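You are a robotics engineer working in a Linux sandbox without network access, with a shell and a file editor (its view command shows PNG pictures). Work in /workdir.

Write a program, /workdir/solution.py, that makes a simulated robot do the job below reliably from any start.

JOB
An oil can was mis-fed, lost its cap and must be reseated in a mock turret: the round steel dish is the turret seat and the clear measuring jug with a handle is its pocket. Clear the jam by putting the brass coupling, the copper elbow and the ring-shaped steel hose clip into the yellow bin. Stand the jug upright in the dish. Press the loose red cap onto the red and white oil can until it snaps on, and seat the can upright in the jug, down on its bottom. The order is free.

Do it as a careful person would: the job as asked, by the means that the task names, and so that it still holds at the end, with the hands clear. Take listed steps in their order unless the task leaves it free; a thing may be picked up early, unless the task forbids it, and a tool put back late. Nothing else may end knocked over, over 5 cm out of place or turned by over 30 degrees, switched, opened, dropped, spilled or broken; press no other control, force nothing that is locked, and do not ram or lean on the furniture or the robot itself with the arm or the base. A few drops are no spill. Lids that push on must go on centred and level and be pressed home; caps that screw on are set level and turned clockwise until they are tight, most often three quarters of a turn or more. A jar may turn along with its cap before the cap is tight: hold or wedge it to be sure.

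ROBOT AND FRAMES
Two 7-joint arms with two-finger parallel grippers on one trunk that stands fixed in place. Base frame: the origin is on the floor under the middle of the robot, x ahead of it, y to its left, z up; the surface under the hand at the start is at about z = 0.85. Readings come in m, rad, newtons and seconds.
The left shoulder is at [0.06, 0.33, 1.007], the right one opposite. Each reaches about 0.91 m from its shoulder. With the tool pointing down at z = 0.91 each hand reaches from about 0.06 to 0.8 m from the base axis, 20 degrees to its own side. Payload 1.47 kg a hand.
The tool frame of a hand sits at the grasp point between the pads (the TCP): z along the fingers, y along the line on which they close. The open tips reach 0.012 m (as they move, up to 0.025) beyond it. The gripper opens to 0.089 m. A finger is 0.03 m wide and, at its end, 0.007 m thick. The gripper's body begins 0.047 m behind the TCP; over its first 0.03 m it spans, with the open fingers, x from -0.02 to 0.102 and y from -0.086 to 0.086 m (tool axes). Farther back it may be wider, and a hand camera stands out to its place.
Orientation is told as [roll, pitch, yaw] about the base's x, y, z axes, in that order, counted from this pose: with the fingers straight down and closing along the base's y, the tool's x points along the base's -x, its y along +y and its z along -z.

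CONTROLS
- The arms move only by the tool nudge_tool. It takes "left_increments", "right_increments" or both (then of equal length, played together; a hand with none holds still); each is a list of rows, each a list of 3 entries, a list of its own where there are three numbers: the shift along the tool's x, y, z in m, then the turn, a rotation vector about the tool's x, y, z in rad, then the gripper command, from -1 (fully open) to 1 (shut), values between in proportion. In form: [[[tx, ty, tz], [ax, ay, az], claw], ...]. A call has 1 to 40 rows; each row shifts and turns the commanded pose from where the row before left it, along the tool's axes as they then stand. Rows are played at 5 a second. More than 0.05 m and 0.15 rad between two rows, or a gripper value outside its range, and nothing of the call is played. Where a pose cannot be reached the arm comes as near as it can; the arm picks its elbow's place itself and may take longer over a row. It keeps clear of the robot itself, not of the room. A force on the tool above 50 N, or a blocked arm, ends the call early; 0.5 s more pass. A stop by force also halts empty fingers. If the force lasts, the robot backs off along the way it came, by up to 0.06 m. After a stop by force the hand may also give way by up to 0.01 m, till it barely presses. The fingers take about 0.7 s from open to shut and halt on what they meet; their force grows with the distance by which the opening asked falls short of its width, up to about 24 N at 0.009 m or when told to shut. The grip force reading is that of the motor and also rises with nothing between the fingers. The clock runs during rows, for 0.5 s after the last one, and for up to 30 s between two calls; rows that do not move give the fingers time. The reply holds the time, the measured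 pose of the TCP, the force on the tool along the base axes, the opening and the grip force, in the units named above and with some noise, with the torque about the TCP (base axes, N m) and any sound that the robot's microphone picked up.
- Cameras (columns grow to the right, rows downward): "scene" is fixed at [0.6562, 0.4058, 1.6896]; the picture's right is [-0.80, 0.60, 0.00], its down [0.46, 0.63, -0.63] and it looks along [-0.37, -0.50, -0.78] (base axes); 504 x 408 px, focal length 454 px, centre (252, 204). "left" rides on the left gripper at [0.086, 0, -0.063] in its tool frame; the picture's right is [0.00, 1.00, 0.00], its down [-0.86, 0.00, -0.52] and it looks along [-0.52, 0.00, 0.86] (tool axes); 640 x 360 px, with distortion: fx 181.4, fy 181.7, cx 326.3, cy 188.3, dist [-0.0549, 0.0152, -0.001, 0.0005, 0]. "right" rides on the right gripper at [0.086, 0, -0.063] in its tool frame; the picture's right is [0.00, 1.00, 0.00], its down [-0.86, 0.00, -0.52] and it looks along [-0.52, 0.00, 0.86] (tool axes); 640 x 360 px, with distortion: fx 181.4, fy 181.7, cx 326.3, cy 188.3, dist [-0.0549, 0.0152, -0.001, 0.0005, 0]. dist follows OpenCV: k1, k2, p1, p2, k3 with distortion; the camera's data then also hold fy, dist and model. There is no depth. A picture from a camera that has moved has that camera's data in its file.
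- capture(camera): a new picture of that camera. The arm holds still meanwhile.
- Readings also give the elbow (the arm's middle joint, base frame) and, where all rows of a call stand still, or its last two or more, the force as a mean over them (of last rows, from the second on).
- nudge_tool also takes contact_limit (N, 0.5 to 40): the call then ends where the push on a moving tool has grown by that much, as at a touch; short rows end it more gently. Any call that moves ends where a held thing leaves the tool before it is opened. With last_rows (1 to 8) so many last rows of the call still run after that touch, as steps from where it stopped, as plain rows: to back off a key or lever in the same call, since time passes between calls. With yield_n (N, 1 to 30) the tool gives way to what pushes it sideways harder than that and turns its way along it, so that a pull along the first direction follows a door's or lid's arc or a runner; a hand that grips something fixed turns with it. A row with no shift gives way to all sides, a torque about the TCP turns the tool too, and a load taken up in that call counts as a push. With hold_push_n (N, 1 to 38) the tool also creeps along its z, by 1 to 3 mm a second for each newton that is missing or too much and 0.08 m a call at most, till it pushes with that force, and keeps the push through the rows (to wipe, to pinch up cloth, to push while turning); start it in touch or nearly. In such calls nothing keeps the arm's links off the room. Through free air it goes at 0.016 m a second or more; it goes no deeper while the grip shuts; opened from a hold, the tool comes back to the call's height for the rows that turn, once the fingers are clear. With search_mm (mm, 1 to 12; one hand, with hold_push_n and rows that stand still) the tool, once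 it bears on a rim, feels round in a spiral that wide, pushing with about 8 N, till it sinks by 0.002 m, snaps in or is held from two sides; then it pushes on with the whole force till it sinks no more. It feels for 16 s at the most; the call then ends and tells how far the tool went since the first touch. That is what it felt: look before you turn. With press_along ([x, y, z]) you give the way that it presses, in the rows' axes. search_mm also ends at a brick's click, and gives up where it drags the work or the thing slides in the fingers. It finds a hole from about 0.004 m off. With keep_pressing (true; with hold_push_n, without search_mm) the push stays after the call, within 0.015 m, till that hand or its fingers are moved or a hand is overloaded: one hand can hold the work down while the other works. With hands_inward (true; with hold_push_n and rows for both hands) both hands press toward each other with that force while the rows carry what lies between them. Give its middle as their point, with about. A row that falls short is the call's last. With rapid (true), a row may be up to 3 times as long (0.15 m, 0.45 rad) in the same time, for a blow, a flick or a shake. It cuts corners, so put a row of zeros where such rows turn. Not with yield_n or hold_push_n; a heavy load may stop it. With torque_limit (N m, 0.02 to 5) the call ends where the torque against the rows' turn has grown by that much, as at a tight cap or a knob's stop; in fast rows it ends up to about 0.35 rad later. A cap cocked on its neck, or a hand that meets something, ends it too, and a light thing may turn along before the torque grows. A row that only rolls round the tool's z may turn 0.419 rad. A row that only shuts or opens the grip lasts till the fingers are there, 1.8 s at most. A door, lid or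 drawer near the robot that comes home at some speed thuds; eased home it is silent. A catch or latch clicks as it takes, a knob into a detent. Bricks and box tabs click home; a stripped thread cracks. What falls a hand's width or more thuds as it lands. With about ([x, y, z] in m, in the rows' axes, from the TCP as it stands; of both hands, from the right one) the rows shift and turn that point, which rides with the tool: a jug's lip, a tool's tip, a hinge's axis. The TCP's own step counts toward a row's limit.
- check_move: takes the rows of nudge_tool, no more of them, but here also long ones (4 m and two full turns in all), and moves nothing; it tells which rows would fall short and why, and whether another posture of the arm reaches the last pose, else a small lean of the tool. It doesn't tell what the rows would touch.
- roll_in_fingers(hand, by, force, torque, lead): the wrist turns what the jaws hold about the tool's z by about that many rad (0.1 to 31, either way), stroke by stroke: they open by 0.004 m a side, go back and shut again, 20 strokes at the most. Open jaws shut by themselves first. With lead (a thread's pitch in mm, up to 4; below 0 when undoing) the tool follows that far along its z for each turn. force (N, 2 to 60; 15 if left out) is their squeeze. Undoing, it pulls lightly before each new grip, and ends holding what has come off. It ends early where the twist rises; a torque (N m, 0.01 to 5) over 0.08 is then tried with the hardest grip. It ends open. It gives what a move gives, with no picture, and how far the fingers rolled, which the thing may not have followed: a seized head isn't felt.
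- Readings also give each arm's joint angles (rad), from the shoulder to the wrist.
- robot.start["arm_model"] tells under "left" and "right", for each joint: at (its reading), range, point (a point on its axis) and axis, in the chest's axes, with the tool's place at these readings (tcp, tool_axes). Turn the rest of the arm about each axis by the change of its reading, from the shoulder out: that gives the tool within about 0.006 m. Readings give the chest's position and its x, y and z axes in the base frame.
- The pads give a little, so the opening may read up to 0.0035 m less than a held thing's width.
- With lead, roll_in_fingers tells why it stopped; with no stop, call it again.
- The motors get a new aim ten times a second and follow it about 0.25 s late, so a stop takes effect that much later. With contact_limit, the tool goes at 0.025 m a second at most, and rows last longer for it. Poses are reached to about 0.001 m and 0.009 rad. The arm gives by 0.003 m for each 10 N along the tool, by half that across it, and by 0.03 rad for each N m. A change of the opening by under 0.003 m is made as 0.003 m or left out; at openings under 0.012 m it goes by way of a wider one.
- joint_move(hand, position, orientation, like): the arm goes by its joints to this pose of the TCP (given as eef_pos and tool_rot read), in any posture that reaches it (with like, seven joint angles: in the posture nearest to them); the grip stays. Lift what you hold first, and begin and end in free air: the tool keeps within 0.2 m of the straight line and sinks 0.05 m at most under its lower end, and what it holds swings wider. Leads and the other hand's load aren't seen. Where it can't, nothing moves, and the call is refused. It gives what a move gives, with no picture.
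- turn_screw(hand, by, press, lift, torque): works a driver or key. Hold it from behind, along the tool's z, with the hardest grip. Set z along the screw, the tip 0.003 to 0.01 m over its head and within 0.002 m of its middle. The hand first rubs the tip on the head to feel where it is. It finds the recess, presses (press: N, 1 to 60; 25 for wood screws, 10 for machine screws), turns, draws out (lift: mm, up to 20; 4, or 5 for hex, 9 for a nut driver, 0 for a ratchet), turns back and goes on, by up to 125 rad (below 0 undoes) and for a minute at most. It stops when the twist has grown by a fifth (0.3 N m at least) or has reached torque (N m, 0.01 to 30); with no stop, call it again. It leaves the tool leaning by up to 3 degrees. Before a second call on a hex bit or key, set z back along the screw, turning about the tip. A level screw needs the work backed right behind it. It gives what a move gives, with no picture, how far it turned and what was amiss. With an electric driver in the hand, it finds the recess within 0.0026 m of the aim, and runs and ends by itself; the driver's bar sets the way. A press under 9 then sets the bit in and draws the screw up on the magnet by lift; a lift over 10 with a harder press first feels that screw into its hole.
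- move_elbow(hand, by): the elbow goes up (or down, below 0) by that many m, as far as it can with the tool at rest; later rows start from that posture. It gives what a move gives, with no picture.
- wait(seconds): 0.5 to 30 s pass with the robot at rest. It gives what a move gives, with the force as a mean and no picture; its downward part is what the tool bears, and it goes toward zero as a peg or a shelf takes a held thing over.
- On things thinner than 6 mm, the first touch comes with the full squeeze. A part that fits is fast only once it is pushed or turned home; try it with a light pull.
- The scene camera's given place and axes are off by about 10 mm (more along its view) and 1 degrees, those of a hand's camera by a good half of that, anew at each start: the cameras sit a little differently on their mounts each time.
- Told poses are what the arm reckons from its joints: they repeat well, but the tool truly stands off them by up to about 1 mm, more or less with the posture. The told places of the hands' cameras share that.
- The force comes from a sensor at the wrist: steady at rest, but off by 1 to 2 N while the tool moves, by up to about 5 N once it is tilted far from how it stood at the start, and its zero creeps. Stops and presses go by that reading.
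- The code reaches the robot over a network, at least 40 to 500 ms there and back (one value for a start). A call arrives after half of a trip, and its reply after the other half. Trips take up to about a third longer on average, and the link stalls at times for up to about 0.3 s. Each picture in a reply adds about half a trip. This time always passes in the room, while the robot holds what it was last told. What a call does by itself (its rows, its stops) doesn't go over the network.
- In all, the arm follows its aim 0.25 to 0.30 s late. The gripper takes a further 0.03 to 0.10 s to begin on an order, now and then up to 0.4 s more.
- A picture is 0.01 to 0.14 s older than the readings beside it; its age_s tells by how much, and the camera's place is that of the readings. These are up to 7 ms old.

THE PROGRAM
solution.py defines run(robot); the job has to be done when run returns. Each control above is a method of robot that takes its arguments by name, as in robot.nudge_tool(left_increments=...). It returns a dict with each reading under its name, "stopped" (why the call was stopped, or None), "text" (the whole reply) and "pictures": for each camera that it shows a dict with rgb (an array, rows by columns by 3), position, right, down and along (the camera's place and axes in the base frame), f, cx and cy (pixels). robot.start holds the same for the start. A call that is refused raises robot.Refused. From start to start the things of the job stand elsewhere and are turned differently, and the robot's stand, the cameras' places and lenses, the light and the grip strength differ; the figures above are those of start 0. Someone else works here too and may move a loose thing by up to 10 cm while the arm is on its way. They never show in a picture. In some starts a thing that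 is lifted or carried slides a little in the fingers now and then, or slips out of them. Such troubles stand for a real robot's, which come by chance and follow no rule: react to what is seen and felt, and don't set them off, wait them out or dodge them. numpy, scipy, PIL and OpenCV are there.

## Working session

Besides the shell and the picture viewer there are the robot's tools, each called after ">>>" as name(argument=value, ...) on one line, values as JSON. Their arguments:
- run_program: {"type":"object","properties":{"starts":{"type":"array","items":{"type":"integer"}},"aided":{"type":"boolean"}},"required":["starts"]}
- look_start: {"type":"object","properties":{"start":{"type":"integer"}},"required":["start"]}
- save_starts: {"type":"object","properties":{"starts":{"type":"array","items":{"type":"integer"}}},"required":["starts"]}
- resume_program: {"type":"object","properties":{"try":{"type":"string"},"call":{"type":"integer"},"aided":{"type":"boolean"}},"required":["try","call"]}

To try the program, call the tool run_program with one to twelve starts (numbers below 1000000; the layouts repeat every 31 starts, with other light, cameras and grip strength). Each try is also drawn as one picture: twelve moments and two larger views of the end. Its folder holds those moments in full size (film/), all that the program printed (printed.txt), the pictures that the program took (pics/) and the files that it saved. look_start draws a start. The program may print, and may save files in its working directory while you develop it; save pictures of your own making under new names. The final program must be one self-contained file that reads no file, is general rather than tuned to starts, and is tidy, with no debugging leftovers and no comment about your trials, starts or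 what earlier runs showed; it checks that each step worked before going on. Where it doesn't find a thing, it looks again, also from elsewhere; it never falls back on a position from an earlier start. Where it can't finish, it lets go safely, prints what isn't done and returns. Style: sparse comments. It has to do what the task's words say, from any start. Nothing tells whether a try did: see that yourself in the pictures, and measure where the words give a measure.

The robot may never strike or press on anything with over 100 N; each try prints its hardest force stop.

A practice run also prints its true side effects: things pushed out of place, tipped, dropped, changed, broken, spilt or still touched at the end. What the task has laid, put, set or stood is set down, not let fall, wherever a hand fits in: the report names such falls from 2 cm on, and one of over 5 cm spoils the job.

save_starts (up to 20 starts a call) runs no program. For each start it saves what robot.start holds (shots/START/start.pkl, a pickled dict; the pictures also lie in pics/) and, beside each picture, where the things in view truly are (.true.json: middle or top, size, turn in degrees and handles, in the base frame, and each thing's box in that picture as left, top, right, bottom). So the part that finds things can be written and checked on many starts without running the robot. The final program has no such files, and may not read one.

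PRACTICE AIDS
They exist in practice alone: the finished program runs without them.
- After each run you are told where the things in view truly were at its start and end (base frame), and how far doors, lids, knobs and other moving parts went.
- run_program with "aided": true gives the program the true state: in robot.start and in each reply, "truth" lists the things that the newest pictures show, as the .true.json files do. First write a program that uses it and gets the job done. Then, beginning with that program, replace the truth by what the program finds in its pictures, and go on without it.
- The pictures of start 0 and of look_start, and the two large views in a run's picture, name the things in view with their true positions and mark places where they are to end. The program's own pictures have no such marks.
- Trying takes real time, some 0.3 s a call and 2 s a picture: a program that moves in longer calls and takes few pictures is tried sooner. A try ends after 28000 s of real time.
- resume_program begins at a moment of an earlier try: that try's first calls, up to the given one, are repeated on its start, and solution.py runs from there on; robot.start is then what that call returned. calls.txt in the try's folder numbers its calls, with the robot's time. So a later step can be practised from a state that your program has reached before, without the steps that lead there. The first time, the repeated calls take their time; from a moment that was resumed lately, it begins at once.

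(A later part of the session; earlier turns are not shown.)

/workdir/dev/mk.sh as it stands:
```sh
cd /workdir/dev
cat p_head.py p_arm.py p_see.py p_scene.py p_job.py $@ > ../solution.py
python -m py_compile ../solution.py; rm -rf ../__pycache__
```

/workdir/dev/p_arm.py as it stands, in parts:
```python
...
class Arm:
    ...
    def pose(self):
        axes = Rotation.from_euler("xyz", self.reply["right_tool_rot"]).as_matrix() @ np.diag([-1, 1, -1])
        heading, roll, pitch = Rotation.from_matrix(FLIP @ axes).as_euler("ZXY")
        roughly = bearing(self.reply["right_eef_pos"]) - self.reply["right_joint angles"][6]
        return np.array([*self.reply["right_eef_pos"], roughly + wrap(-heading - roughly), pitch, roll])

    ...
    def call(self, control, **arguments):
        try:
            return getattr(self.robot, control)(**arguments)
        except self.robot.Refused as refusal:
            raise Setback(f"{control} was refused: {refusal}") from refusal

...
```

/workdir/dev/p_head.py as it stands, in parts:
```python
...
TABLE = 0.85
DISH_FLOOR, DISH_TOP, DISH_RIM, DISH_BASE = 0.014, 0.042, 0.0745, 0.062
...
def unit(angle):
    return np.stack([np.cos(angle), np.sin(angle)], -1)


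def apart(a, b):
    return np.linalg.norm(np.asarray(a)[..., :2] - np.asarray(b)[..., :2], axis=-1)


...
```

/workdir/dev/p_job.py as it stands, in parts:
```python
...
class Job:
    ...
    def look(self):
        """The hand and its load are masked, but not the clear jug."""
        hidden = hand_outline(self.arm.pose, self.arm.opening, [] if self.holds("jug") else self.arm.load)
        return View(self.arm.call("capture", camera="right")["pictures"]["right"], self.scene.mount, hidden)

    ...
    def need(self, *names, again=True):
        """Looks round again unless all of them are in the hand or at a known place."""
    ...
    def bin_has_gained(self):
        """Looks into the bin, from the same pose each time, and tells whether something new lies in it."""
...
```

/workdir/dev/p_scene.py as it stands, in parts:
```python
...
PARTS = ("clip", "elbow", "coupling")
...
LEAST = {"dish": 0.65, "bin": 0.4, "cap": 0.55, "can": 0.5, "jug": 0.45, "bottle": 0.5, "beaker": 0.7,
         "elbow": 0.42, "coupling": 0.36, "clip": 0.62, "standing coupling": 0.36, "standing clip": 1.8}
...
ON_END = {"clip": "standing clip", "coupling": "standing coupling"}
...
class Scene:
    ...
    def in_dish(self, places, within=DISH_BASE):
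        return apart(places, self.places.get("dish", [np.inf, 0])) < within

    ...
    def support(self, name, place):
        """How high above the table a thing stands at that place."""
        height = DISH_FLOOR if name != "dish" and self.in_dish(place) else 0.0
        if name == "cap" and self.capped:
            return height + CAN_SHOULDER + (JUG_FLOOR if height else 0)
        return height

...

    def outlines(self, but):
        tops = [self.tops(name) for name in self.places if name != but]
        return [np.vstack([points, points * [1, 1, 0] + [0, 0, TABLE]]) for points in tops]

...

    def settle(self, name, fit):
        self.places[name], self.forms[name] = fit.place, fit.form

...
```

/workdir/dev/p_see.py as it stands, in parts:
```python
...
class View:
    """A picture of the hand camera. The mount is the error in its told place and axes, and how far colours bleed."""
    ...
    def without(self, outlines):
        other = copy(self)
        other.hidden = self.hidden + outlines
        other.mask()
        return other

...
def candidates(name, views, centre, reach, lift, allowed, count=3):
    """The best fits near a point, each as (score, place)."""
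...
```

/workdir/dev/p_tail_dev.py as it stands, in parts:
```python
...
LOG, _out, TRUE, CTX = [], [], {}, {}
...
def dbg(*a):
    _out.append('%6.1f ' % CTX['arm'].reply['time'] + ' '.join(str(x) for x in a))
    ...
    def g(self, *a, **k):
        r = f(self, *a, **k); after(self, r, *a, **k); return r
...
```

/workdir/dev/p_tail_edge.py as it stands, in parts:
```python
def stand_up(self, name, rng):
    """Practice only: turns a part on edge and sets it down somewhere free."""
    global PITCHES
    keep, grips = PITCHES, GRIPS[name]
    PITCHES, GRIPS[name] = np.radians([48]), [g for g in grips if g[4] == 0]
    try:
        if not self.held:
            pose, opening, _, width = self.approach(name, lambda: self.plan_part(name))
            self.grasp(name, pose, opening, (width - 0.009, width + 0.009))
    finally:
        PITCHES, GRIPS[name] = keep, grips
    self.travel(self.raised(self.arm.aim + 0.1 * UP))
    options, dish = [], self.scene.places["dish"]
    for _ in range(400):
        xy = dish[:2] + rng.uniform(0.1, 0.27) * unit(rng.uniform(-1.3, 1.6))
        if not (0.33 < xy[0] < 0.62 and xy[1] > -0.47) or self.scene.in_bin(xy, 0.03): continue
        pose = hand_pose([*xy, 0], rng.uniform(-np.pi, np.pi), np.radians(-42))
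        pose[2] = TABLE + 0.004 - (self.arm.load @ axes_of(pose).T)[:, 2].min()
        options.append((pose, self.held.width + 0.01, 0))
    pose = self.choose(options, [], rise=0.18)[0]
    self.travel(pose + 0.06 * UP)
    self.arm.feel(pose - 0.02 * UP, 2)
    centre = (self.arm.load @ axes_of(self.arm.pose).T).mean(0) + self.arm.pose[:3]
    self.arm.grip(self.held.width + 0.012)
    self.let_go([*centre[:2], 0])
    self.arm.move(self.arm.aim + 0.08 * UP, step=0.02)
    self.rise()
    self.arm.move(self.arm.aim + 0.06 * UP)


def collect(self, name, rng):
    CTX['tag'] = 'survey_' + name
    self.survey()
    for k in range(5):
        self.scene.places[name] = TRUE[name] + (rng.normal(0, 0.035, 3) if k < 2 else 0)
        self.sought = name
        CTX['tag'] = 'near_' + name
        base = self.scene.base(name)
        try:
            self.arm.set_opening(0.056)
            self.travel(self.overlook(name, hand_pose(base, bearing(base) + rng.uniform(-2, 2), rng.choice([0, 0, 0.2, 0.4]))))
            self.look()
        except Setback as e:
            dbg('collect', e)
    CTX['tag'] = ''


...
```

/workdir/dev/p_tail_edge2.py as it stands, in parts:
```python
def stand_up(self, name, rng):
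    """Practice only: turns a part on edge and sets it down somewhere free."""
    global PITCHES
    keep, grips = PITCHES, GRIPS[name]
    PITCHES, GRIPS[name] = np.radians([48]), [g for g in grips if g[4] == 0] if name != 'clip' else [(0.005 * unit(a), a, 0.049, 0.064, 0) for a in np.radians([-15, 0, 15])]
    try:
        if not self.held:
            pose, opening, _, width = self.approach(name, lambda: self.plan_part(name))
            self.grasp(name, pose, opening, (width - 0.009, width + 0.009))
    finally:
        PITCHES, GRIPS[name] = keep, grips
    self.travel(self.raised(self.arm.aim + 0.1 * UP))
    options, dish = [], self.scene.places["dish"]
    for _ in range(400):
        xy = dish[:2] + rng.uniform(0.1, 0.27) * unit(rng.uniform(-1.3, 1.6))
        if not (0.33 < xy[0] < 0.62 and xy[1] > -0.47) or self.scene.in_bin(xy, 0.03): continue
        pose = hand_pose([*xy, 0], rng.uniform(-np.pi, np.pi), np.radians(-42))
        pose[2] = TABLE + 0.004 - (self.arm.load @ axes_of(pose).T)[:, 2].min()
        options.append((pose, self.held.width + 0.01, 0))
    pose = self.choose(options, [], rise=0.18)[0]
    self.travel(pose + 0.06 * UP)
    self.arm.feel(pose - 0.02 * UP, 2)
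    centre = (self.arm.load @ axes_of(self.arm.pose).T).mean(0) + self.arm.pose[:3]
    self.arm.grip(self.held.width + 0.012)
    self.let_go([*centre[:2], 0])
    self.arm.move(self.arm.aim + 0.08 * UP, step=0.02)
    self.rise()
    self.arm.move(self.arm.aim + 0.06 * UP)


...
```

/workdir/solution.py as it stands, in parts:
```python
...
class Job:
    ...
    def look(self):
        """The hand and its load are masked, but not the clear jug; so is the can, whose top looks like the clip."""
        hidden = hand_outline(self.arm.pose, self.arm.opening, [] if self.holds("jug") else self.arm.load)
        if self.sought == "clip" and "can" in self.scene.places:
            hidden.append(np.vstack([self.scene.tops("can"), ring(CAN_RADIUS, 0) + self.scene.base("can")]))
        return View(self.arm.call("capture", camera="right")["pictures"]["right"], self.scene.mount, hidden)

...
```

```bash
cd /workdir/dev; python3 - <<'E'
def sub(f,pairs):
    s=open(f).read()
    for a,b in pairs:
        assert s.count(a)==1,(f,a,s.count(a))
        s=s.replace(a,b)
    open(f,'w').write(s)
s=open('p_scene.py').read()
a,b=s.index('    def outlines('),s.index('    def settle')
s=s[:a]+'''    def outline(self, name):
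        tops = self.tops(name)
        return np.vstack([tops, tops * [1, 1, 0] + [0, 0, TABLE]])

    def find(self, name, views, centre, reach, allowed, least):
        """The fits of a thing on the table or in the dish whose score is at least that share of a plain one."""
        def on_table(places):
            return allowed(places) & ((name == "dish") | ~self.in_dish(places))
        dish, fits = self.places.get("dish"), []
        room = self.jam in ([], ["clip"]) if name == "clip" else name in (*PARTS, "jug", "cap")
        for form in [name, ON_END[name]] if name in self.handled and name in ON_END else [name]:
            # The outline of another thing could pass for a part on end.
            others = [self.outline(other) for other in self.places if other != name and form != name]
            found = candidates(form, [view.without(others) for view in views], centre, reach, self.support(name, [0, 0]), on_table)
            if room and dish is not None and apart(dish, centre) < np.max(reach) + DISH_BASE:
                found += candidates(form, views, dish[:2], DISH_BASE, self.support(name, dish), self.in_dish, 2)
            fits += [SimpleNamespace(score=score / LEAST[form], place=place, form=form) for score, place in found]
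        return [fit for fit in fits if fit.score > least]

'''+s[b:]
open('p_scene.py','w').write(s)
sub('p_job.py',[('''"""The hand and its load are masked, but not the clear jug."""''','''"""The hand and its load are masked, but not the clear jug; so is the can, whose top looks like the clip."""'''),
('''        return View(self.arm.call(''','''        if self.sought == "clip" and "can" in self.scene.places:
            hidden.append(self.scene.outline("can"))
        return View(self.arm.call(''')])
s=open('p_tail_edge.py').read()
s=s[:s.index('def collect')]
s=s.replace("[g for g in grips if g[4] == 0]","[g for g in grips if g[4] == 0] if name != 'clip' else [(0.005 * unit(a), a, 0.049, 0.064, 0) for a in np.radians([-15, 0, 15])]")
s+='''
_clear = Job.clear
def clear(self, name):
    if name in ON_END and name not in CTX:
        self.need(name, "bin")
        if self.bin_view is None: self.bin_has_gained()
        rng = np.random.default_rng(int(abs(self.arm.pose[0]) * 1e7))
        CTX['n' + name] = CTX.get('n' + name, 0) + 1
        if CTX['n' + name] > 1: CTX[name] = 1
        stand_up(self, name, rng)
        CTX[name] = 1
        self.scene.handled.add(name)
        if rng.uniform() < 0.5: del self.scene.places[name]
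        else: self.scene.places[name] += rng.normal(0, 0.03, 3)
        dbg('STOOD', name, self.scene.places.get(name))
    return _clear(self, name)
Job.clear = clear
'''
open('p_tail_edge3.py','w').write(s)
E
sh mk.sh p_tail_dev.py p_tail_edge3.py
```

```text
(no output)
```

>>> run_program(starts=[32,34,35,36,37,41,50,52], aided=true)

```text
start 32: the program ran to its end; ended at 352 s after 158 calls; force stops 0; side effects: none; picture: runs/019_start32/film.png
truly, at the start (base frame, m): fluxed brass coupling middle [0.327, -0.151, 0.878], turned 0.0 degrees; parts bin middle [0.302, -0.349, 0.912], turned -175.0 degrees; copper elbow middle [0.327, -0.093, 0.876], turned 0.0 degrees; hose clip middle [0.551, -0.244, 0.856], turned -145.0 degrees; measuring jug middle [0.32, 0.159, 0.922], turned 10.0 degrees; steel parts dish middle [0.327, -0.121, 0.871], turned 0.0 degrees; penetrating oil can middle [0.483, 0.129, 0.931], turned -79.0 degrees; lid middle [0.31, 0.0, 0.873], turned 0.0 degrees; washing-up liquid middle [0.62, 0.04, 0.962], turned -90.0 degrees; funnel middle [0.64, 0.24, 0.912], turned 30.0 degrees
truly, at the end (base frame, m): fluxed brass coupling middle [0.257, -0.279, 0.867], turned -36.0 degrees; parts bin middle [0.302, -0.349, 0.912], turned -175.0 degrees; copper elbow middle [0.328, -0.298, 0.877], turned 111.0 degrees; hose clip middle [0.328, -0.299, 0.86], turned 88.0 degrees; measuring jug middle [0.339, -0.118, 0.936], turned 12.0 degrees; steel parts dish middle [0.327, -0.121, 0.871], turned 0.0 degrees; penetrating oil can middle [0.322, -0.123, 0.949], turned -79.0 degrees; lid middle [0.322, -0.123, 1.021], turned 48.0 degrees; kitchen scale tare button middle [0.334, 0.425, 0.869], slid to -0.0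 (shut 0.0, open 0.002); kitchen scale middle [0.42, 0.48, 0.859], turned -90.0 degrees; copper pipe offcut middle [0.278, -0.369, 0.862], turned 98.0 degrees; copper pipe offcut middle [0.331, -0.367, 0.862], turned 92.0 degrees; copper pipe offcut middle [0.311, -0.38, 0.862], turned 94.0 degrees; washing-up liquid middle [0.62, 0.04, 0.962], turned -90.0 degrees
truly, parts that move: kitchen scale tare button slides from 0 (shut) to 2 (open) mm: -0 at the start, -0 to -0 on the way, -0 at the end
clear clip: the arm fell short
clear clip: the fingers met something on the way down
cap can: the arm fell short
Done.

start 34: the program ran to its end; ended at 416 s after 191 calls; force stops 0; side effects: none; picture: runs/019_start34/film.png
truly, at the start (base frame, m): fluxed brass coupling middle [0.457, -0.201, 0.878], turned -167.0 degrees; parts bin middle [0.467, -0.44, 0.912], turned 90.0 degrees; copper elbow middle [0.47, -0.257, 0.876], turned -167.0 degrees; hose clip middle [0.636, -0.182, 0.856], turned 161.0 degrees; measuring jug middle [0.446, 0.118, 0.922], turned -105.0 degrees; steel parts dish middle [0.464, -0.23, 0.871], turned -167.0 degrees; penetrating oil can middle [0.512, -0.04, 0.931], turned 82.0 degrees; washing-up liquid middle [0.67, -0.01, 0.962], turned -90.0 degrees; lid middle [0.36, -0.05, 0.873], turned 0.0 degrees; funnel middle [0.69, 0.19, 0.912], turned 30.0 degrees
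truly, at the end (base frame, m): fluxed brass coupling middle [0.509, -0.408, 0.88], turned 131.0 degrees; parts bin middle [0.467, -0.44, 0.912], turned 90.0 degrees; copper elbow middle [0.502, -0.468, 0.866], turned 18.0 degrees; hose clip middle [0.514, -0.406, 0.86], turned 79.0 degrees; measuring jug middle [0.46, -0.242, 0.936], turned -107.0 degrees; steel parts dish middle [0.464, -0.23, 0.871], turned -167.0 degrees; penetrating oil can middle [0.469, -0.225, 0.949], turned 82.0 degrees; lid middle [0.469, -0.225, 1.021], turned 0.0 degrees; copper pipe offcut middle [0.437, -0.447, 0.862], turned 0.0 degrees; copper pipe offcut middle [0.448, -0.465, 0.862], turned -2.0 degrees; kitchen scale tare button middle [0.384, 0.375, 0.869], slid to -0.0 (shut 0.0, open 0.002); washing-up liquid middle [0.67, -0.01, 0.962], turned -90.0 degrees; kitchen scale middle [0.47, 0.43, 0.859], turned -90.0 degrees
truly, parts that move: kitchen scale tare button slides from 0 (shut) to 2 (open) mm: -0 at the start, -0 to -0 on the way, -0 at the end
Done.

start 35: the program ran to its end; ended at 338 s after 157 calls; force stops 0; side effects: none; picture: runs/019_start35/film.png
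truly, at the start (base frame, m): fluxed brass coupling middle [0.381, -0.285, 0.878], turned -19.0 degrees; parts bin middle [0.419, -0.49, 0.912], turned 90.0 degrees; copper elbow middle [0.4, -0.23, 0.876], turned -19.0 degrees; hose clip middle [0.574, -0.257, 0.856], turned -168.0 degrees; measuring jug middle [0.456, 0.108, 0.922], turned -63.0 degrees; steel parts dish middle [0.391, -0.257, 0.871], turned -19.0 degrees; penetrating oil can middle [0.54, -0.178, 0.931], turned 99.0 degrees; copper pipe offcut middle [0.401, -0.465, 0.862], turned 3.0 degrees; lid middle [0.41, -0.1, 0.873], turned 0.0 degrees; copper pipe offcut middle [0.389, -0.497, 0.862], turned 0.0 degrees; copper pipe offcut middle [0.401, -0.517, 0.862], turned -3.0 degrees; washing-up liquid middle [0.72, -0.06, 0.962], turned -90.0 degrees
truly, at the end (base frame, m): fluxed brass coupling middle [0.49, -0.474, 0.874], turned 115.0 degrees; parts bin middle [0.426, -0.489, 0.912], turned 90.0 degrees; copper elbow middle [0.456, -0.52, 0.867], turned 29.0 degrees; measuring jug middle [0.397, -0.27, 0.936], turned -63.0 degrees; steel parts dish middle [0.391, -0.257, 0.871], turned -18.0 degrees; penetrating oil can middle [0.393, -0.255, 0.949], turned 98.0 degrees; lid middle [0.393, -0.255, 1.021], turned -2.0 degrees; copper pipe offcut middle [0.395, -0.496, 0.862], turned 0.0 degrees; copper pipe offcut middle [0.407, -0.516, 0.862], turned -3.0 degrees; kitchen scale tare button middle [0.434, 0.325, 0.869], slid to -0.0 (shut 0.0, open 0.002)
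truly, parts that move: kitchen scale tare button slides from 0 (shut) to 2 (open) mm: -0 at the start, -0 to -0 on the way, -0 at the end
clear clip: the fingers met something on the way down
clear clip: the fingers met something on the way down
clear coupling: the grip missed
clear coupling: the arm fell short
Done.

start 36: the program ran to its end; ended at 465 s after 225 calls; force stops 7, the hardest at 77 N; side effects: parts dish was pushed out of place; bin yellow was pushed out of place; picture: runs/019_start36/film.png
truly, at the start (base frame, m): fluxed brass coupling middle [0.38, -0.3, 0.878], turned 166.0 degrees; parts bin middle [0.374, -0.572, 0.912], turned 15.0 degrees; copper elbow middle [0.366, -0.356, 0.876], turned 166.0 degrees; hose clip middle [0.58, -0.352, 0.856], turned 126.0 degrees; measuring jug middle [0.388, 0.141, 0.922], turned 132.0 degrees; steel parts dish middle [0.373, -0.329, 0.871], turned 166.0 degrees; penetrating oil can middle [0.49, -0.09, 0.931], turned 58.0 degrees; lid middle [0.36, -0.1, 0.873], turned 0.0 degrees; washing-up liquid middle [0.67, -0.06, 0.962], turned -90.0 degrees
truly, at the end (base frame, m): fluxed brass coupling middle [0.495, -0.271, 0.867], turned -88.0 degrees; parts bin middle [0.543, -0.262, 0.912], turned 88.0 degrees; copper elbow middle [0.455, -0.285, 0.866], turned 5.0 degrees; hose clip middle [0.518, -0.214, 0.868], turned 125.0 degrees; measuring jug middle [0.3, -0.184, 0.936], turned 131.0 degrees; steel parts dish middle [0.309, -0.194, 0.871], turned -143.0 degrees; penetrating oil can middle [0.311, -0.199, 0.949], turned 58.0 degrees; lid middle [0.311, -0.199, 1.021], turned 43.0 degrees; copper pipe offcut middle [0.468, -0.236, 0.862], turned -1.0 degrees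; copper pipe offcut middle [0.481, -0.216, 0.862], turned -1.0 degrees; kitchen scale tare button middle [0.384, 0.325, 0.869], slid to -0.0 (shut 0.0, open 0.002); kitchen scale middle [0.47, 0.38, 0.859], turned -90.0 degrees
truly, parts that move: kitchen scale tare button slides from 0 (shut) to 2 (open) mm: -0 at the start, -0 to -0 on the way, -0 at the end
clear coupling: it met something on the way down
clear coupling: it met something on the way down
clear coupling: it met something on the way down
clear coupling: the arm fell short
clear coupling: stopped in row 2 (right hand): the force on the tool passed its limit at 64 N (the readings are from after the stop); the commanded pose is now the measured one
clear coupling: the arm fell short
stand clear: stopped in row 2 (right hand): the force on the tool passed its limit at 77 N (the readings are from after the stop); the commanded pose is now the measured one
stand clear: stopped in row 2 (right hand): the force on the tool passed its limit at 50 N (the readings are from after the stop); the commanded pose is now the measured one
clear coupling: stopped in row 2 (right hand): the force on the tool passed its limit at 57 N (the readings are from after the stop); the commanded pose is now the measured one
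clear coupling: stopped in row 2 (right hand): the force on the tool passed its limit at 50 N (the readings are from after the stop); the commanded pose is now the measured one
clear coupling: stopped in row 2 (right hand): the force on the tool passed its limit at 50 N (the readings are from after the stop); the commanded pose is now the measured one
clear coupling: stopped in row 2 (right hand): the force on the tool passed its limit at 50 N (the readings are from after the stop); the commanded pose is now the measured one
clear coupling: the arm fell short
clear coupling: the arm fell short
stand clear: the arm fell short
Not done: the coupling is not in the bin.

start 37: the program ran to its end; ended at 733 s after 325 calls; force stops 0; side effects: bin yellow was pushed out of place; picture: runs/019_start37/film.png
truly, at the start (base frame, m): fluxed brass coupling middle [0.364, -0.291, 0.878], turned 140.0 degrees; parts bin middle [0.376, -0.555, 0.912], turned -175.0 degrees; copper elbow middle [0.327, -0.335, 0.876], turned 140.0 degrees; hose clip middle [0.525, -0.412, 0.856], turned -94.0 degrees; measuring jug middle [0.406, 0.16, 0.922], turned -115.0 degrees; steel parts dish middle [0.345, -0.314, 0.871], turned 140.0 degrees; penetrating oil can middle [0.545, -0.162, 0.931], turned -141.0 degrees; lid middle [0.36, -0.05, 0.873], turned 0.0 degrees; washing-up liquid middle [0.67, -0.01, 0.962], turned -90.0 degrees
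truly, at the end (base frame, m): fluxed brass coupling middle [0.51, -0.331, 0.867], turned 61.0 degrees; parts bin middle [0.529, -0.405, 0.912], turned -139.0 degrees; copper elbow middle [0.479, -0.395, 0.866], turned -50.0 degrees; hose clip middle [0.495, -0.375, 0.873], turned 8.0 degrees; measuring jug middle [0.342, -0.325, 0.936], turned -115.0 degrees; steel parts dish middle [0.346, -0.309, 0.871], turned 144.0 degrees; penetrating oil can middle [0.348, -0.311, 0.949], turned -141.0 degrees; lid middle [0.348, -0.311, 1.021], turned -1.0 degrees; copper pipe offcut middle [0.536, -0.427, 0.862], turned 134.0 degrees; copper pipe offcut middle [0.58, -0.402, 0.862], turned 131.0 degrees; copper pipe offcut middle [0.588, -0.382, 0.862], turned 131.0 degrees; kitchen scale tare button middle [0.384, 0.375, 0.869], slid to -0.0 (shut 0.0, open 0.002); kitchen scale middle [0.47, 0.43, 0.859], turned -90.0 degrees
truly, parts that move: kitchen scale tare button slides from 0 (shut) to 2 (open) mm: -0 at the start, -0 to -0 on the way, -0 at the end
clear coupling: it met something on the way down
clear coupling: it met something on the way down
clear coupling: it met something on the way down
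clear coupling: it met something on the way down
clear coupling: it met something on the way down
clear coupling: it met something on the way down
clear coupling: it met something on the way down
clear coupling: it met something on the way down
clear coupling: it met something on the way down
clear coupling: it met something on the way down
Done.

start 41: the program ran to its end; ended at 262 s after 123 calls; force stops 0; side effects: none; picture: runs/019_start41/film.png
truly, at the start (base frame, m): fluxed brass coupling middle [0.319, -0.341, 0.878], turned -151.0 degrees; parts bin middle [0.306, -0.606, 0.912], turned 94.0 degrees; copper elbow middle [0.348, -0.391, 0.876], turned -151.0 degrees; hose clip middle [0.531, -0.472, 0.856], turned 2.0 degrees; measuring jug middle [0.44, 0.161, 0.922], turned -79.0 degrees; steel parts dish middle [0.334, -0.367, 0.871], turned -151.0 degrees; penetrating oil can middle [0.396, -0.042, 0.931], turned 11.0 degrees; lid middle [0.31, -0.05, 0.873], turned 0.0 degrees; washing-up liquid middle [0.62, -0.01, 0.962], turned -90.0 degrees
truly, at the end (base frame, m): fluxed brass coupling middle [0.564, -0.348, 0.876], turned 10.0 degrees; parts bin middle [0.306, -0.606, 0.912], turned 94.0 degrees; copper elbow middle [0.359, -0.638, 0.866], turned -167.0 degrees; hose clip middle [0.431, -0.352, 0.869], turned 76.0 degrees; measuring jug middle [0.334, -0.384, 0.936], turned -80.0 degrees; steel parts dish middle [0.334, -0.367, 0.871], turned -151.0 degrees; penetrating oil can middle [0.335, -0.371, 0.949], turned 11.0 degrees; lid middle [0.335, -0.371, 1.021], turned 0.0 degrees; kitchen scale tare button middle [0.334, 0.375, 0.869], slid to -0.0 (shut 0.0, open 0.002); kitchen scale middle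 [0.42, 0.43, 0.859], turned -90.0 degrees; copper pipe offcut middle [0.273, -0.615, 0.862], turned 3.0 degrees; copper pipe offcut middle [0.287, -0.635, 0.862], turned 1.0 degrees
truly, parts that move: kitchen scale tare button slides from 0 (shut) to 2 (open) mm: -0 at the start, -0 to -0 on the way, -0 at the end
Done.

start 50: the program ran to its end; ended at 316 s after 143 calls; force stops 0; side effects: none; picture: runs/019_start50/film.png
truly, at the start (base frame, m): fluxed brass coupling middle [0.314, -0.252, 0.878], turned -144.0 degrees; parts bin middle [0.42, -0.505, 0.912], turned 90.0 degrees; copper elbow middle [0.349, -0.299, 0.876], turned -144.0 degrees; hose clip middle [0.499, -0.326, 0.856], turned -8.0 degrees; measuring jug middle [0.312, 0.092, 0.922], turned -97.0 degrees; steel parts dish middle [0.332, -0.276, 0.871], turned -144.0 degrees; penetrating oil can middle [0.632, -0.2, 0.931], turned 60.0 degrees; lid middle [0.36, -0.05, 0.873], turned 0.0 degrees; washing-up liquid middle [0.67, -0.01, 0.962], turned -90.0 degrees
truly, at the end (base frame, m): fluxed brass coupling middle [0.469, -0.482, 0.868], turned -90.0 degrees; parts bin middle [0.42, -0.505, 0.912], turned 90.0 degrees; copper elbow middle [0.471, -0.534, 0.866], turned -177.0 degrees; hose clip middle [0.406, -0.05, 0.869], turned 102.0 degrees; measuring jug middle [0.333, -0.29, 0.936], turned -96.0 degrees; steel parts dish middle [0.332, -0.276, 0.871], turned -144.0 degrees; penetrating oil can middle [0.335, -0.271, 0.949], turned 45.0 degrees; lid middle [0.335, -0.271, 1.021], turned -14.0 degrees; copper pipe offcut middle [0.386, -0.512, 0.862], turned 0.0 degrees; copper pipe offcut middle [0.398, -0.532, 0.862], turned -2.0 degrees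; kitchen scale tare button middle [0.384, 0.375, 0.869], slid to -0.0 (shut 0.0, open 0.002); kitchen scale middle [0.47, 0.43, 0.859], turned -90.0 degrees
truly, parts that move: kitchen scale tare button slides from 0 (shut) to 2 (open) mm: -0 at the start, -0 to -0 on the way, -0 at the end
clear coupling: it is out of reach
clear coupling: it is out of reach
cap can: the fingers met something on the way down
cap can: the fingers met something on the way down
Done.

start 52: the program ran to its end; ended at 630 s after 297 calls; force stops 0; side effects: none; picture: runs/019_start52/film.png
truly, at the start (base frame, m): fluxed brass coupling middle [0.39, -0.238, 0.878], turned 0.0 degrees; parts bin middle [0.372, -0.463, 0.912], turned -173.0 degrees; copper elbow middle [0.39, -0.18, 0.876], turned 0.0 degrees; hose clip middle [0.546, -0.27, 0.856], turned 129.0 degrees; measuring jug middle [0.436, 0.148, 0.922], turned 165.0 degrees; steel parts dish middle [0.39, -0.208, 0.871], turned 0.0 degrees; penetrating oil can middle [0.498, -0.021, 0.931], turned 19.0 degrees; lid middle [0.36, -0.05, 0.873], turned 0.0 degrees; washing-up liquid middle [0.67, -0.01, 0.962], turned -90.0 degrees; kitchen scale tare button middle [0.384, 0.375, 0.869], slid to -0.0 (shut 0.0, open 0.002); funnel middle [0.69, 0.19, 0.912], turned 30.0 degrees
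truly, at the end (base frame, m): fluxed brass coupling middle [0.34, -0.413, 0.879], turned -174.0 degrees; parts bin middle [0.372, -0.463, 0.912], turned -174.0 degrees; copper elbow middle [0.331, -0.437, 0.866], turned -60.0 degrees; hose clip middle [0.406, -0.411, 0.873], turned -174.0 degrees; measuring jug middle [0.375, -0.207, 0.936], turned 164.0 degrees; steel parts dish middle [0.39, -0.208, 0.871], turned 0.0 degrees; penetrating oil can middle [0.39, -0.212, 0.949], turned 20.0 degrees; lid middle [0.39, -0.212, 1.021], turned 1.0 degrees; kitchen scale tare button middle [0.384, 0.375, 0.869], slid to -0.0 (shut 0.0, open 0.002); kitchen scale middle [0.47, 0.43, 0.859], turned -90.0 degrees; copper pipe offcut middle [0.349, -0.484, 0.862], turned 100.0 degrees; copper pipe offcut middle [0.401, -0.478, 0.862], turned 93.0 degrees; copper pipe offcut middle [0.383, -0.492, 0.862], turned 97.0 degrees; washing-up liquid middle [0.67, -0.01, 0.962], turned -90.0 degrees
truly, parts that move: kitchen scale tare button slides from 0 (shut) to 2 (open) mm: -0 at the start, -0 to -0 on the way, -0 at the end
clear coupling: the grip missed
clear coupling: the arm fell short
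clear coupling: it met something on the way down
clear coupling: it met something on the way down
clear coupling: it met something on the way down
clear coupling: it met something on the way down
clear coupling: it met something on the way down
clear coupling: it met something on the way down
clear coupling: it met something on the way down
Done.
```

```bash
cd /workdir/runs; grep -h -c . 019_start*/dbg.txt | tr '\n' ' '; for s in 32 34 35 36 37 41 50 52; do echo "== $s: $(grep -E 'new_in_bin|STOOD|STEP clear' 019_start$s/dbg.txt | awk '{printf "%s %s %s; ", $2,$3,($2=="STEP"?$4:"")}')"; done; echo; sed -n '/STOOD coupling/,$p' 019_start36/dbg.txt | cut -c1-200 | head -70
```

```text
143 161 144 197 259 118 137 244 == 32: STEP clear clip; new_in_bin 1968 ; STEP clear elbow; new_in_bin 1730 ; STEP clear coupling; STOOD coupling ; new_in_bin 2183 ; 
== 34: STEP clear clip; STOOD clip ; new_in_bin 42 ; new_in_bin 1656 ; STEP clear elbow; new_in_bin 2883 ; STEP clear coupling; STOOD coupling ; new_in_bin 9 ; new_in_bin 1396 ; 
== 35: STEP clear clip; new_in_bin 3240 ; STEP clear elbow; new_in_bin 2799 ; STEP clear coupling; new_in_bin 2073 ; 
== 36: STEP clear clip; STOOD clip ; new_in_bin 30 ; new_in_bin 1338 ; STEP clear elbow; new_in_bin 2925 ; STEP clear coupling; STOOD coupling ; STEP clear coupling; 
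== 37: STEP clear clip; STOOD clip ; new_in_bin 1956 ; STEP clear elbow; new_in_bin 2538 ; STEP clear coupling; STOOD coupling ; STEP clear coupling; new_in_bin 19222 ; 
== 41: STEP clear clip; STOOD clip ; new_in_bin 151 ; STEP clear elbow; new_in_bin 3029 ; STEP clear coupling; STOOD coupling ; new_in_bin 183 ; 
== 50: STEP clear clip; STOOD clip ; new_in_bin 183 ; STEP clear elbow; new_in_bin 3042 ; STEP clear coupling; new_in_bin 2032 ; 
== 52: STEP clear clip; STOOD clip ; new_in_bin 13 ; new_in_bin 1811 ; STEP clear elbow; new_in_bin 2488 ; STEP clear coupling; STEP clear coupling; new_in_bin 1962 ; 

 247.0 STOOD coupling [ 0.4451 -0.1708  0.0147]
 247.0   choose [ 0.4409 -0.1708  0.8832  0.0147  0.4189  0.    ]
 250.7   find standing_coupling n1 pic 34 2.11 [ 0.4346 -0.217   0.    ] err 0.6 -2.0 -52 1.02 0.97 0.66S 0.63 0.59S 0.46 0.44S 0.42S 0.42
 250.7   choose [ 0.4346 -0.217   0.8793  0.5236  0.      0.    ]
 254.0   find standing_coupling n1 pic 35 2.05 [ 0.4352 -0.215   0.    ] err 1.2 -0.0 -52 0.90 0.73 0.68 0.64S 0.63S 0.58 0.56S 0.50 0.46S
 254.0   choose [ 0.4352 -0.215   0.8793  0.5236  0.      0.    ]
 259.8   find coupling n1 pic 36 1.21 [ 0.4342 -0.2163  0.4189] err 0.2 -1.3 -28 0.92S 0.88 0.71 0.54S 0.54S 0.45 0.44 0.24S 0.23S
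 262.9   find coupling n1 pic 37 0.88 [ 0.4028 -0.2327  0.5585] err -31.2 -17.7 -20 0.70 0.67 0.49S 0.47S 0.32S 0.25 0.25 0.01S
 265.0 take coupling 0.0272
 265.0   choose [ 0.4172 -0.6017  0.8868  0.2618  0.2269  0.    ]
 270.4   find bin n1 pic 38 1.58 [ 0.3756 -0.572   4.9742] err 1.6 0.0 0 1.08 0.99
 270.4   choose [ 0.4174 -0.6022  0.8868  0.2618  0.2269  0.    ]
 271.9   touch [ 0.4179 -0.6026  0.9268] [0.0, 0.3, 0.5]
 276.9 PRINT clear coupling: it met something on the way down | [ 0.4179 -0.6026  0.9268  0.2612  0.223  -0.002 ] 0.0272 stopped in row 22 (right hand): the force on the tool changed by as much as was
 278.5   choose [ 0.4224 -0.6201  0.8868  0.      0.2269  0.    ]
 280.3   find bin n1 pic 39 1.33 [ 0.3751 -0.5711  4.9742] err 1.1 0.9 0 1.05 0.68
 280.3   choose [ 0.4218 -0.6192  0.8868 -0.      0.2269  0.    ]
 281.8   touch [ 0.4214 -0.6195  0.9267] [0.1, 0.1, 0.8]
 286.8 PRINT clear coupling: it met something on the way down | [ 0.4214 -0.6195  0.9267  0.0047  0.227   0.0049] 0.0272 stopped in row 22 (right hand): the force on the tool changed by as much as was
 293.2   touch [ 0.436  -0.2156  0.8799] [0.2, -0.1, 0.6]
 299.7   choose [ 0.4352 -0.215   0.8793  0.5236  0.      0.    ]
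 301.5   find standing_coupling n1 pic 40 2.07 [ 0.4356 -0.216   0.    ] err 0.6 0.0 -63 0.87 0.75 0.74 0.64S 0.64S 0.60 0.57S 0.55 0.45S
 301.5   choose [ 0.4356 -0.216   0.8793  0.5236  0.      0.    ]
 307.3   find coupling n1 pic 41 1.24 [ 0.4351 -0.2177  0.4538] err 0.1 -1.7 -38 0.90S 0.79 0.76 0.63S 0.53S 0.43 0.43 0.25S 0.23S
 310.2   find coupling n1 pic 42 0.82 [ 0.403  -0.2326  0.5585] err -32.0 -16.6 -31 0.68 0.66 0.50S 0.49S 0.32S 0.26 0.25 0.01S 0.00S
 312.2 take coupling 0.0267
 312.2   choose [ 0.4069 -0.6143  0.8868  0.2618  0.2269  0.    ]
 317.6   find bin n1 pic 43 1.53 [ 0.3758 -0.5715  4.9742] err 1.8 0.5 0 1.01 1.00
 317.6   choose [ 0.4176 -0.6017  0.8868  0.2618  0.2269  0.    ]
 319.6   touch [ 0.418  -0.6023  0.9258] [0.1, 0.4, 0.2]
 324.7 PRINT clear coupling: it met something on the way down | [ 0.418  -0.6023  0.9258  0.2667  0.222  -0.0039] 0.0267 stopped in row 22 (right hand): the force on the tool changed by as much as was
 330.8 PRINT clear coupling: the arm fell short | [ 0.4414 -0.207   0.9532  0.5334  0.0421 -0.052 ] 0.0267 None
 331.9   STOP stopped in row 2 (right hand): the force on the tool passed its limit at 64 N (the readings are from after the stop); the commanded pose is now the measured one
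 333.1 PRINT clear coupling: stopped in row 2 (right hand): the force on the tool passed its limit at 64 N (the readings are from after the stop); the commanded pose is now the measured one | [ 0.4432
 335.4 PRINT clear coupling: the arm fell short | [ 0.4433 -0.2071  0.9533  0.5391  0.0561 -0.0629] 0.0267 None
 335.4 STEP stand_clear
 336.5   STOP stopped in row 2 (right hand): the force on the tool passed its limit at 77 N (the readings are from after the stop); the commanded pose is now the measured one
 337.7 PRINT stand clear: stopped in row 2 (right hand): the force on the tool passed its limit at 77 N (the readings are from after the stop); the commanded pose is now the measured one | [ 0.4434 -0
 339.0   STOP stopped in row 2 (right hand): the force on the tool passed its limit at 50 N (the readings are from after the stop); the commanded pose is now the measured one
 340.1 PRINT stand clear: stopped in row 2 (right hand): the force on the tool passed its limit at 50 N (the readings are from after the stop); the commanded pose is now the measured one | [ 0.4387 -0
 340.1 STEP clear coupling
 340.1   STOP stopped in row 2 (right hand): the force on the tool passed its limit at 57 N (the readings are from after the stop); the commanded pose is now the measured one
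 341.4 PRINT clear coupling: stopped in row 2 (right hand): the force on the tool passed its limit at 57 N (the readings are from after the stop); the commanded pose is now the measured one | [ 0.4396
 342.5   STOP stopped in row 2 (right hand): the force on the tool passed its limit at 50 N (the readings are from after the stop); the commanded pose is now the measured one
 343.6 PRINT clear coupling: stopped in row 2 (right hand): the force on the tool passed its limit at 50 N (the readings are from after the stop); the commanded pose is now the measured one | [ 0.4375
 344.5   STOP stopped in row 2 (right hand): the force on the tool passed its limit at 50 N (the readings are from after the stop); the commanded pose is now the measured one
 345.7 PRINT clear coupling: stopped in row 2 (right hand): the force on the tool passed its limit at 50 N (the readings are from after the stop); the commanded pose is now the measured one | [ 0.436 
 346.6   STOP stopped in row 2 (right hand): the force on the tool passed its limit at 50 N (the readings are from after the stop); the commanded pose is now the measured one
 347.8 PRINT clear coupling: stopped in row 2 (right hand): the force on the tool passed its limit at 50 N (the readings are from after the stop); the commanded pose is now the measured one | [ 0.4355
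 349.8 PRINT clear coupling: the arm fell short | [ 0.4397 -0.2152  0.9413  0.5259  0.011   0.031 ] 0.0267 None
 352.0 PRINT clear coupling: the arm fell short | [ 0.4355 -0.2136  0.9352  0.5256 -0.      0.03  ] 0.0267 None
 352.0 STEP stand_clear
 354.4 PRINT stand clear: the arm fell short | [ 0.4303 -0.2193  0.912   0.5268 -0.018  -0.068 ] 0.0267 None
 356.8   touch [ 0.4359 -0.2154  0.9103] [-0.2, 0.2, 0.3]
 363.2 STEP stand_jug
 363.2   choose [ 0.3552  0.0934  0.987  -0.8378  0.      0.069 ]
 367.8   find jug n1 pic 44 2.73 [0.3982 0.1309 2.3038] err 0.6 0.5 0 0.68 0.66
 367.8   choose [ 0.3554  0.0924  0.987  -0.8378  0.      0.069 ]
 373.6   find jug n1 pic 45 1.47 [0.3991 0.1312 1.9548] err 1.5 0.8 -20 0.68 0.45
 377.1   find jug n1 pic 46 1.08 [0.3982 0.1305 4.3982] err 0.6 0.2 119 0.53 0.40
 379.9 take jug 0.006
 382.2 weight 1.70
 382.2   choose [ 0.3303 -0.3671  1.0007 -0.8405  0.002   0.066 ]
 387.4   find dish n1 pic 47 1.14 [ 0.3643 -0.2993  0.    ] err 55.3 -105.3 0 1.02 0.65
 387.4   choose [ 0.3227 -0.3372  1.0007 -0.8405  0.002   0.066 ]
 389.4   find dish n1 pic 48 1.26 [ 0.3095 -0.1913  0.    ] err 0.5 2.7 0 1.14 0.74
 389.4   choose [ 0.2679 -0.2292  1.0007 -0.8405  0.002   0.066 ]
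 392.0   find dish n1 pic 49 2.46 [ 0.3104 -0.1932  0.    ] err 1.4 0.8 0 0.85 0.73
 392.0   choose [ 0.2688 -0.231   1.0007 -0.8405  0.002   0.066 ]
 393.4   touch [ 0.2689 -0.2306  1.0009] [-0.4, 0.4, -0.5]
```

View /workdir/runs/019_start36/film.png

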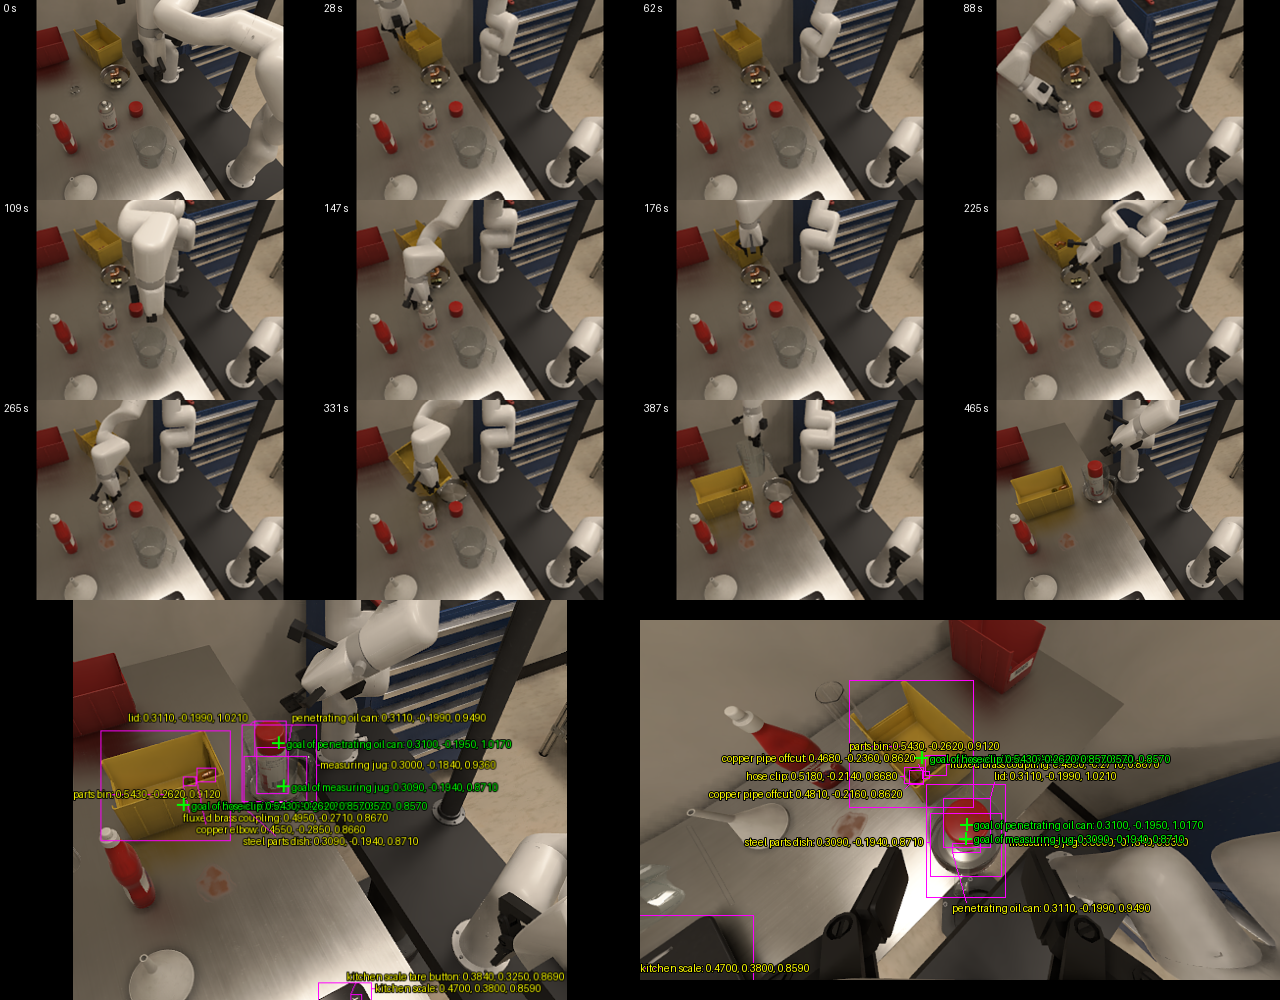

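```bash
cd /workdir/runs; grep -v -E 'n7|fit_cap' 019_start35/dbg.txt | cut -c1-170 | sed -n '/STEP clear clip/,/STEP stand_jug/p' | head -90; echo; grep -B6 -A3 'cap can: the arm' 019_start32/dbg.txt | cut -c1-200
```

```text
  54.5 STEP clear clip
  68.8   find bin n1 pic 9 2.16 [ 0.419  -0.4894  0.    ] err -0.0 0.6 0 1.60 1.35
  68.8   choose [ 0.5686 -0.2589  0.8776  0.5236  0.8378  0.    ]
  74.7   find clip n1 pic 10 2.24 [ 0.5754 -0.2616  1.9199] err 0.4 -0.1 8 0.49 0.40
  74.7   choose [ 0.5682 -0.2606  0.8776  0.6109  0.8378  0.    ]
  81.2   find clip n1 pic 11 2.08 [ 0.5735 -0.2628  1.9199] err -1.4 -1.3 8 0.50 0.50
  81.2   touch [ 0.5728 -0.2606  0.912 ] [-0.1, -0.1, -0.4]
  83.3   find clip n1 pic 12 2.09 [ 0.5732 -0.2625  1.9199] err -1.8 -1.0 8 0.54 0.44
  83.3 PRINT clear clip: the fingers met something on the way down | [ 0.5728 -0.2606  0.912   0.6182  0.8452 -0.0199] 0.0643 stopped in row 5 (right hand): the arm was b
  85.7   choose [ 0.5682 -0.2606  0.8776  0.6109  0.8378  0.    ]
  88.0   find clip n1 pic 13 2.16 [ 0.5753 -0.2619  2.0944] err 0.4 -0.4 18 0.51 0.47
  88.0   choose [ 0.5682 -0.2603  0.8776  0.5236  0.8378  0.    ]
  94.4   find clip n1 pic 14 2.10 [ 0.5729 -0.2624  1.9199] err -2.0 -0.9 8 0.51 0.47
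  94.4   touch [ 0.5727 -0.2613  0.9134] [0.1, -0.2, -0.3]
  96.5   find clip n1 pic 15 2.07 [ 0.5733 -0.2624  1.9199] err -1.7 -0.9 8 0.52 0.43
  96.5 PRINT clear clip: the fingers met something on the way down | [ 0.5727 -0.2613  0.9134  0.5271  0.845  -0.0093] 0.0643 stopped in row 4 (right hand): the arm was b
  98.8   choose [ 0.5767 -0.267   0.8792  1.8326  0.6283  0.    ]
 102.5   find clip n1 pic 16 1.46 [ 0.5759 -0.262   1.9199] err 1.0 -0.5 8 0.83 0.63
 102.5   choose [ 0.5777 -0.2669  0.8792  1.9199  0.6283  0.    ]
 110.5   find clip n1 pic 17 1.97 [ 0.5759 -0.263   1.9199] err 1.0 -1.5 8 0.38 0.32
 113.6   find clip n1 pic 18 1.64 [ 0.576  -0.2636  1.9199] err 1.1 -2.1 8 0.42 0.28
 116.0 take clip 0.0415
 116.0   choose [ 0.4676 -0.4565  0.8857  1.309   0.2269  0.    ]
 120.6   find bin n1 pic 19 1.46 [ 0.4258 -0.4882  0.    ] err -0.2 0.8 0 0.97 0.94
 120.6   choose [ 0.4744 -0.4553  0.8857  1.309   0.2269  0.    ]
 122.4   touch [ 0.4727 -0.4555  0.8834] [-0.1, -0.2, 0.6]
 129.1 set_down True [-0.0017 -0.0002 -0.0023  0.0006  0.0011  0.0088]
 138.2   find bin n1 pic 20 2.15 [ 0.4263 -0.488   0.    ] err 0.3 1.0 0 1.76 1.33
 138.2 new_in_bin 3240
 138.2 STEP clear elbow
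 138.2   choose [ 0.3977 -0.2346  0.8915 -1.9024  0.      0.    ]
 143.3   find dish n1 pic 21 1.66 [ 0.3903 -0.2569  0.    ] err -0.7 0.1 0 0.59 0.46
 143.3   find coupling n1 pic 21 2.00 [ 0.3813 -0.2863  2.81  ] err 0.3 -1.3 -180 0.66 0.63 0.61 0.52
 143.3   find elbow n1 pic 21 1.78 [ 0.4062 -0.2461  1.2392] err -1.0 -1.4 0 1.01 0.91 0.91 0.85
 143.3   choose [ 0.3968 -0.2365  0.8915 -1.9024  0.      0.    ]
 150.4   find elbow n1 pic 22 1.43 [ 0.405  -0.2516  1.2392] err -2.2 -6.9 0 1.00 0.93 0.77 0.73
 153.5   find elbow n1 pic 23 1.00 [ 0.4072 -0.2457  1.2741] err 0.1 -1.0 2 0.73 0.68 0.65 0.65
 155.8 take elbow 0.046
 155.8   choose [ 0.4563 -0.5209  0.8852 -1.5708  0.2269  0.    ]
 160.5   find bin n1 pic 24 1.14 [ 0.4243 -0.488   0.0175] err -1.7 1.0 0 0.77 0.76
 160.5   choose [ 0.4649 -0.5202  0.8852 -1.5533  0.2269  0.    ]
 162.2   touch [ 0.4649 -0.5209  0.8954] [0.0, -0.3, 0.5]
 168.3 set_down True [ 0.     -0.0007  0.0102 -0.0021 -0.0019  0.0049]
 178.0   find bin n1 pic 25 2.16 [ 0.4254 -0.4885  0.    ] err -0.6 0.5 0 1.58 1.49
 178.0 new_in_bin 2799
 178.0 STEP clear coupling
 178.0   choose [ 0.375  -0.2842  0.8963 -0.3316  0.8378  0.    ]
 182.3   find dish n1 pic 26 2.25 [ 0.3903 -0.2564  0.    ] err -0.7 0.6 0 0.55 0.54
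 182.3   find coupling n1 pic 26 2.27 [ 0.38   -0.2849  2.81  ] err -1.0 0.1 178 1.13 0.71 0.70 0.55
 182.3   choose [ 0.3737 -0.2827  0.8963 -0.3316  0.8378  0.    ]
 189.1   find coupling n1 pic 27 2.07 [ 0.3794 -0.2847  2.81  ] err -1.6 0.3 178 0.90 0.64 0.63 0.55
 190.6   find coupling n1 pic 28 2.12 [ 0.3794 -0.2847  2.81  ] err -1.6 0.3 178 0.91 0.64 0.63 0.55
 194.7 PRINT clear coupling: the grip missed | [ 0.3737 -0.2833  0.941  -0.3303  0.834  -0.0034] 0.0413 None
 196.3   choose [ 0.3737 -0.2827  0.8963 -0.3316  0.8378  0.    ]
 199.6 PRINT clear coupling: the arm fell short | [ 0.336  -0.2698  1.0307 -0.3303  0.834  -0.0034] 0.0413 None
 199.6   choose [ 0.38   -0.2849  0.8932 -0.3316  0.      0.    ]
 203.3   find dish n1 pic 29 2.23 [ 0.3915 -0.2568  0.    ] err 0.5 0.2 0 0.60 0.44
 203.3   find coupling n1 pic 29 1.88 [ 0.382  -0.2861  2.8449] err 1.0 -1.1 -179 0.69 0.65 0.64 0.64
 203.3   choose [ 0.382  -0.2861  0.8932 -0.2967  0.      0.    ]
 208.7   find coupling n1 pic 30 1.58 [ 0.3796 -0.2844  2.81  ] err -1.4 0.6 178 0.77 0.74 0.63 0.55
 211.8   find coupling n1 pic 31 0.73 [ 0.3912 -0.2879  2.8798] err 10.2 -2.9 -176 0.63 0.61 0.57 0.54
 213.9 take coupling 0.0307
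 213.9   choose [ 0.4754 -0.469   0.8866  1.5708  0.2269  0.    ]
 222.0   find bin n1 pic 32 1.61 [ 0.4252 -0.4898  0.    ] err -0.8 -0.8 0 1.14 1.09
 222.0   choose [ 0.4752 -0.4702  0.8866  1.5708  0.2269  0.    ]
 224.0   touch [ 0.4757 -0.4714  0.912 ] [0.0, -0.2, -1.0]
 229.8 set_down True [ 0.0005 -0.0012  0.0254 -0.0002 -0.0029  0.    ]
 238.7   find bin n1 pic 33 2.14 [ 0.4259 -0.4883  0.    ] err -0.1 0.7 0 1.61 1.30
 238.7 new_in_bin 2073
 238.7 STEP stand_jug

 277.3   touch [ 0.3374 -0.1756  1.0024] [0.2, 0.0, -0.8]
 280.1 set_down True [-0.0007  0.0014  0.0017 -0.0001 -0.001   0.002 ]
 284.9   find dish n1 pic 36 2.76 [ 0.3276 -0.1225  0.    ] err 0.6 -1.5 0 0.90 0.70
 284.9   find jug n1 pic 36 2.12 [ 0.3251 -0.1218  0.2094] err 0.1 -0.8 0 0.78 0.70 0.69 0.53
 284.9 STEP cap_can
 284.9   choose [ 0.3102 -0.      0.8793 -0.7854  0.6283  0.    ]
 290.9 PRINT cap can: the arm fell short | [ 0.2703 -0.0014  1.0554 -0.539   0.4711  0.0169] 0.0848 None
 290.9   choose [ 0.3102 -0.      0.8793 -1.309   0.6283  0.    ]
 295.2   find cap n1 pic 37 1.65 [ 0.3103 -0.0029  0.    ] err 0.3 -2.9 0 0.90 0.64
 295.2   fit_cap (2,) {} [0.3098 0.001  0.85  ] [-0.4385  3.8957  0.    ] 36 true [0.31 0.   0.  ]
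```

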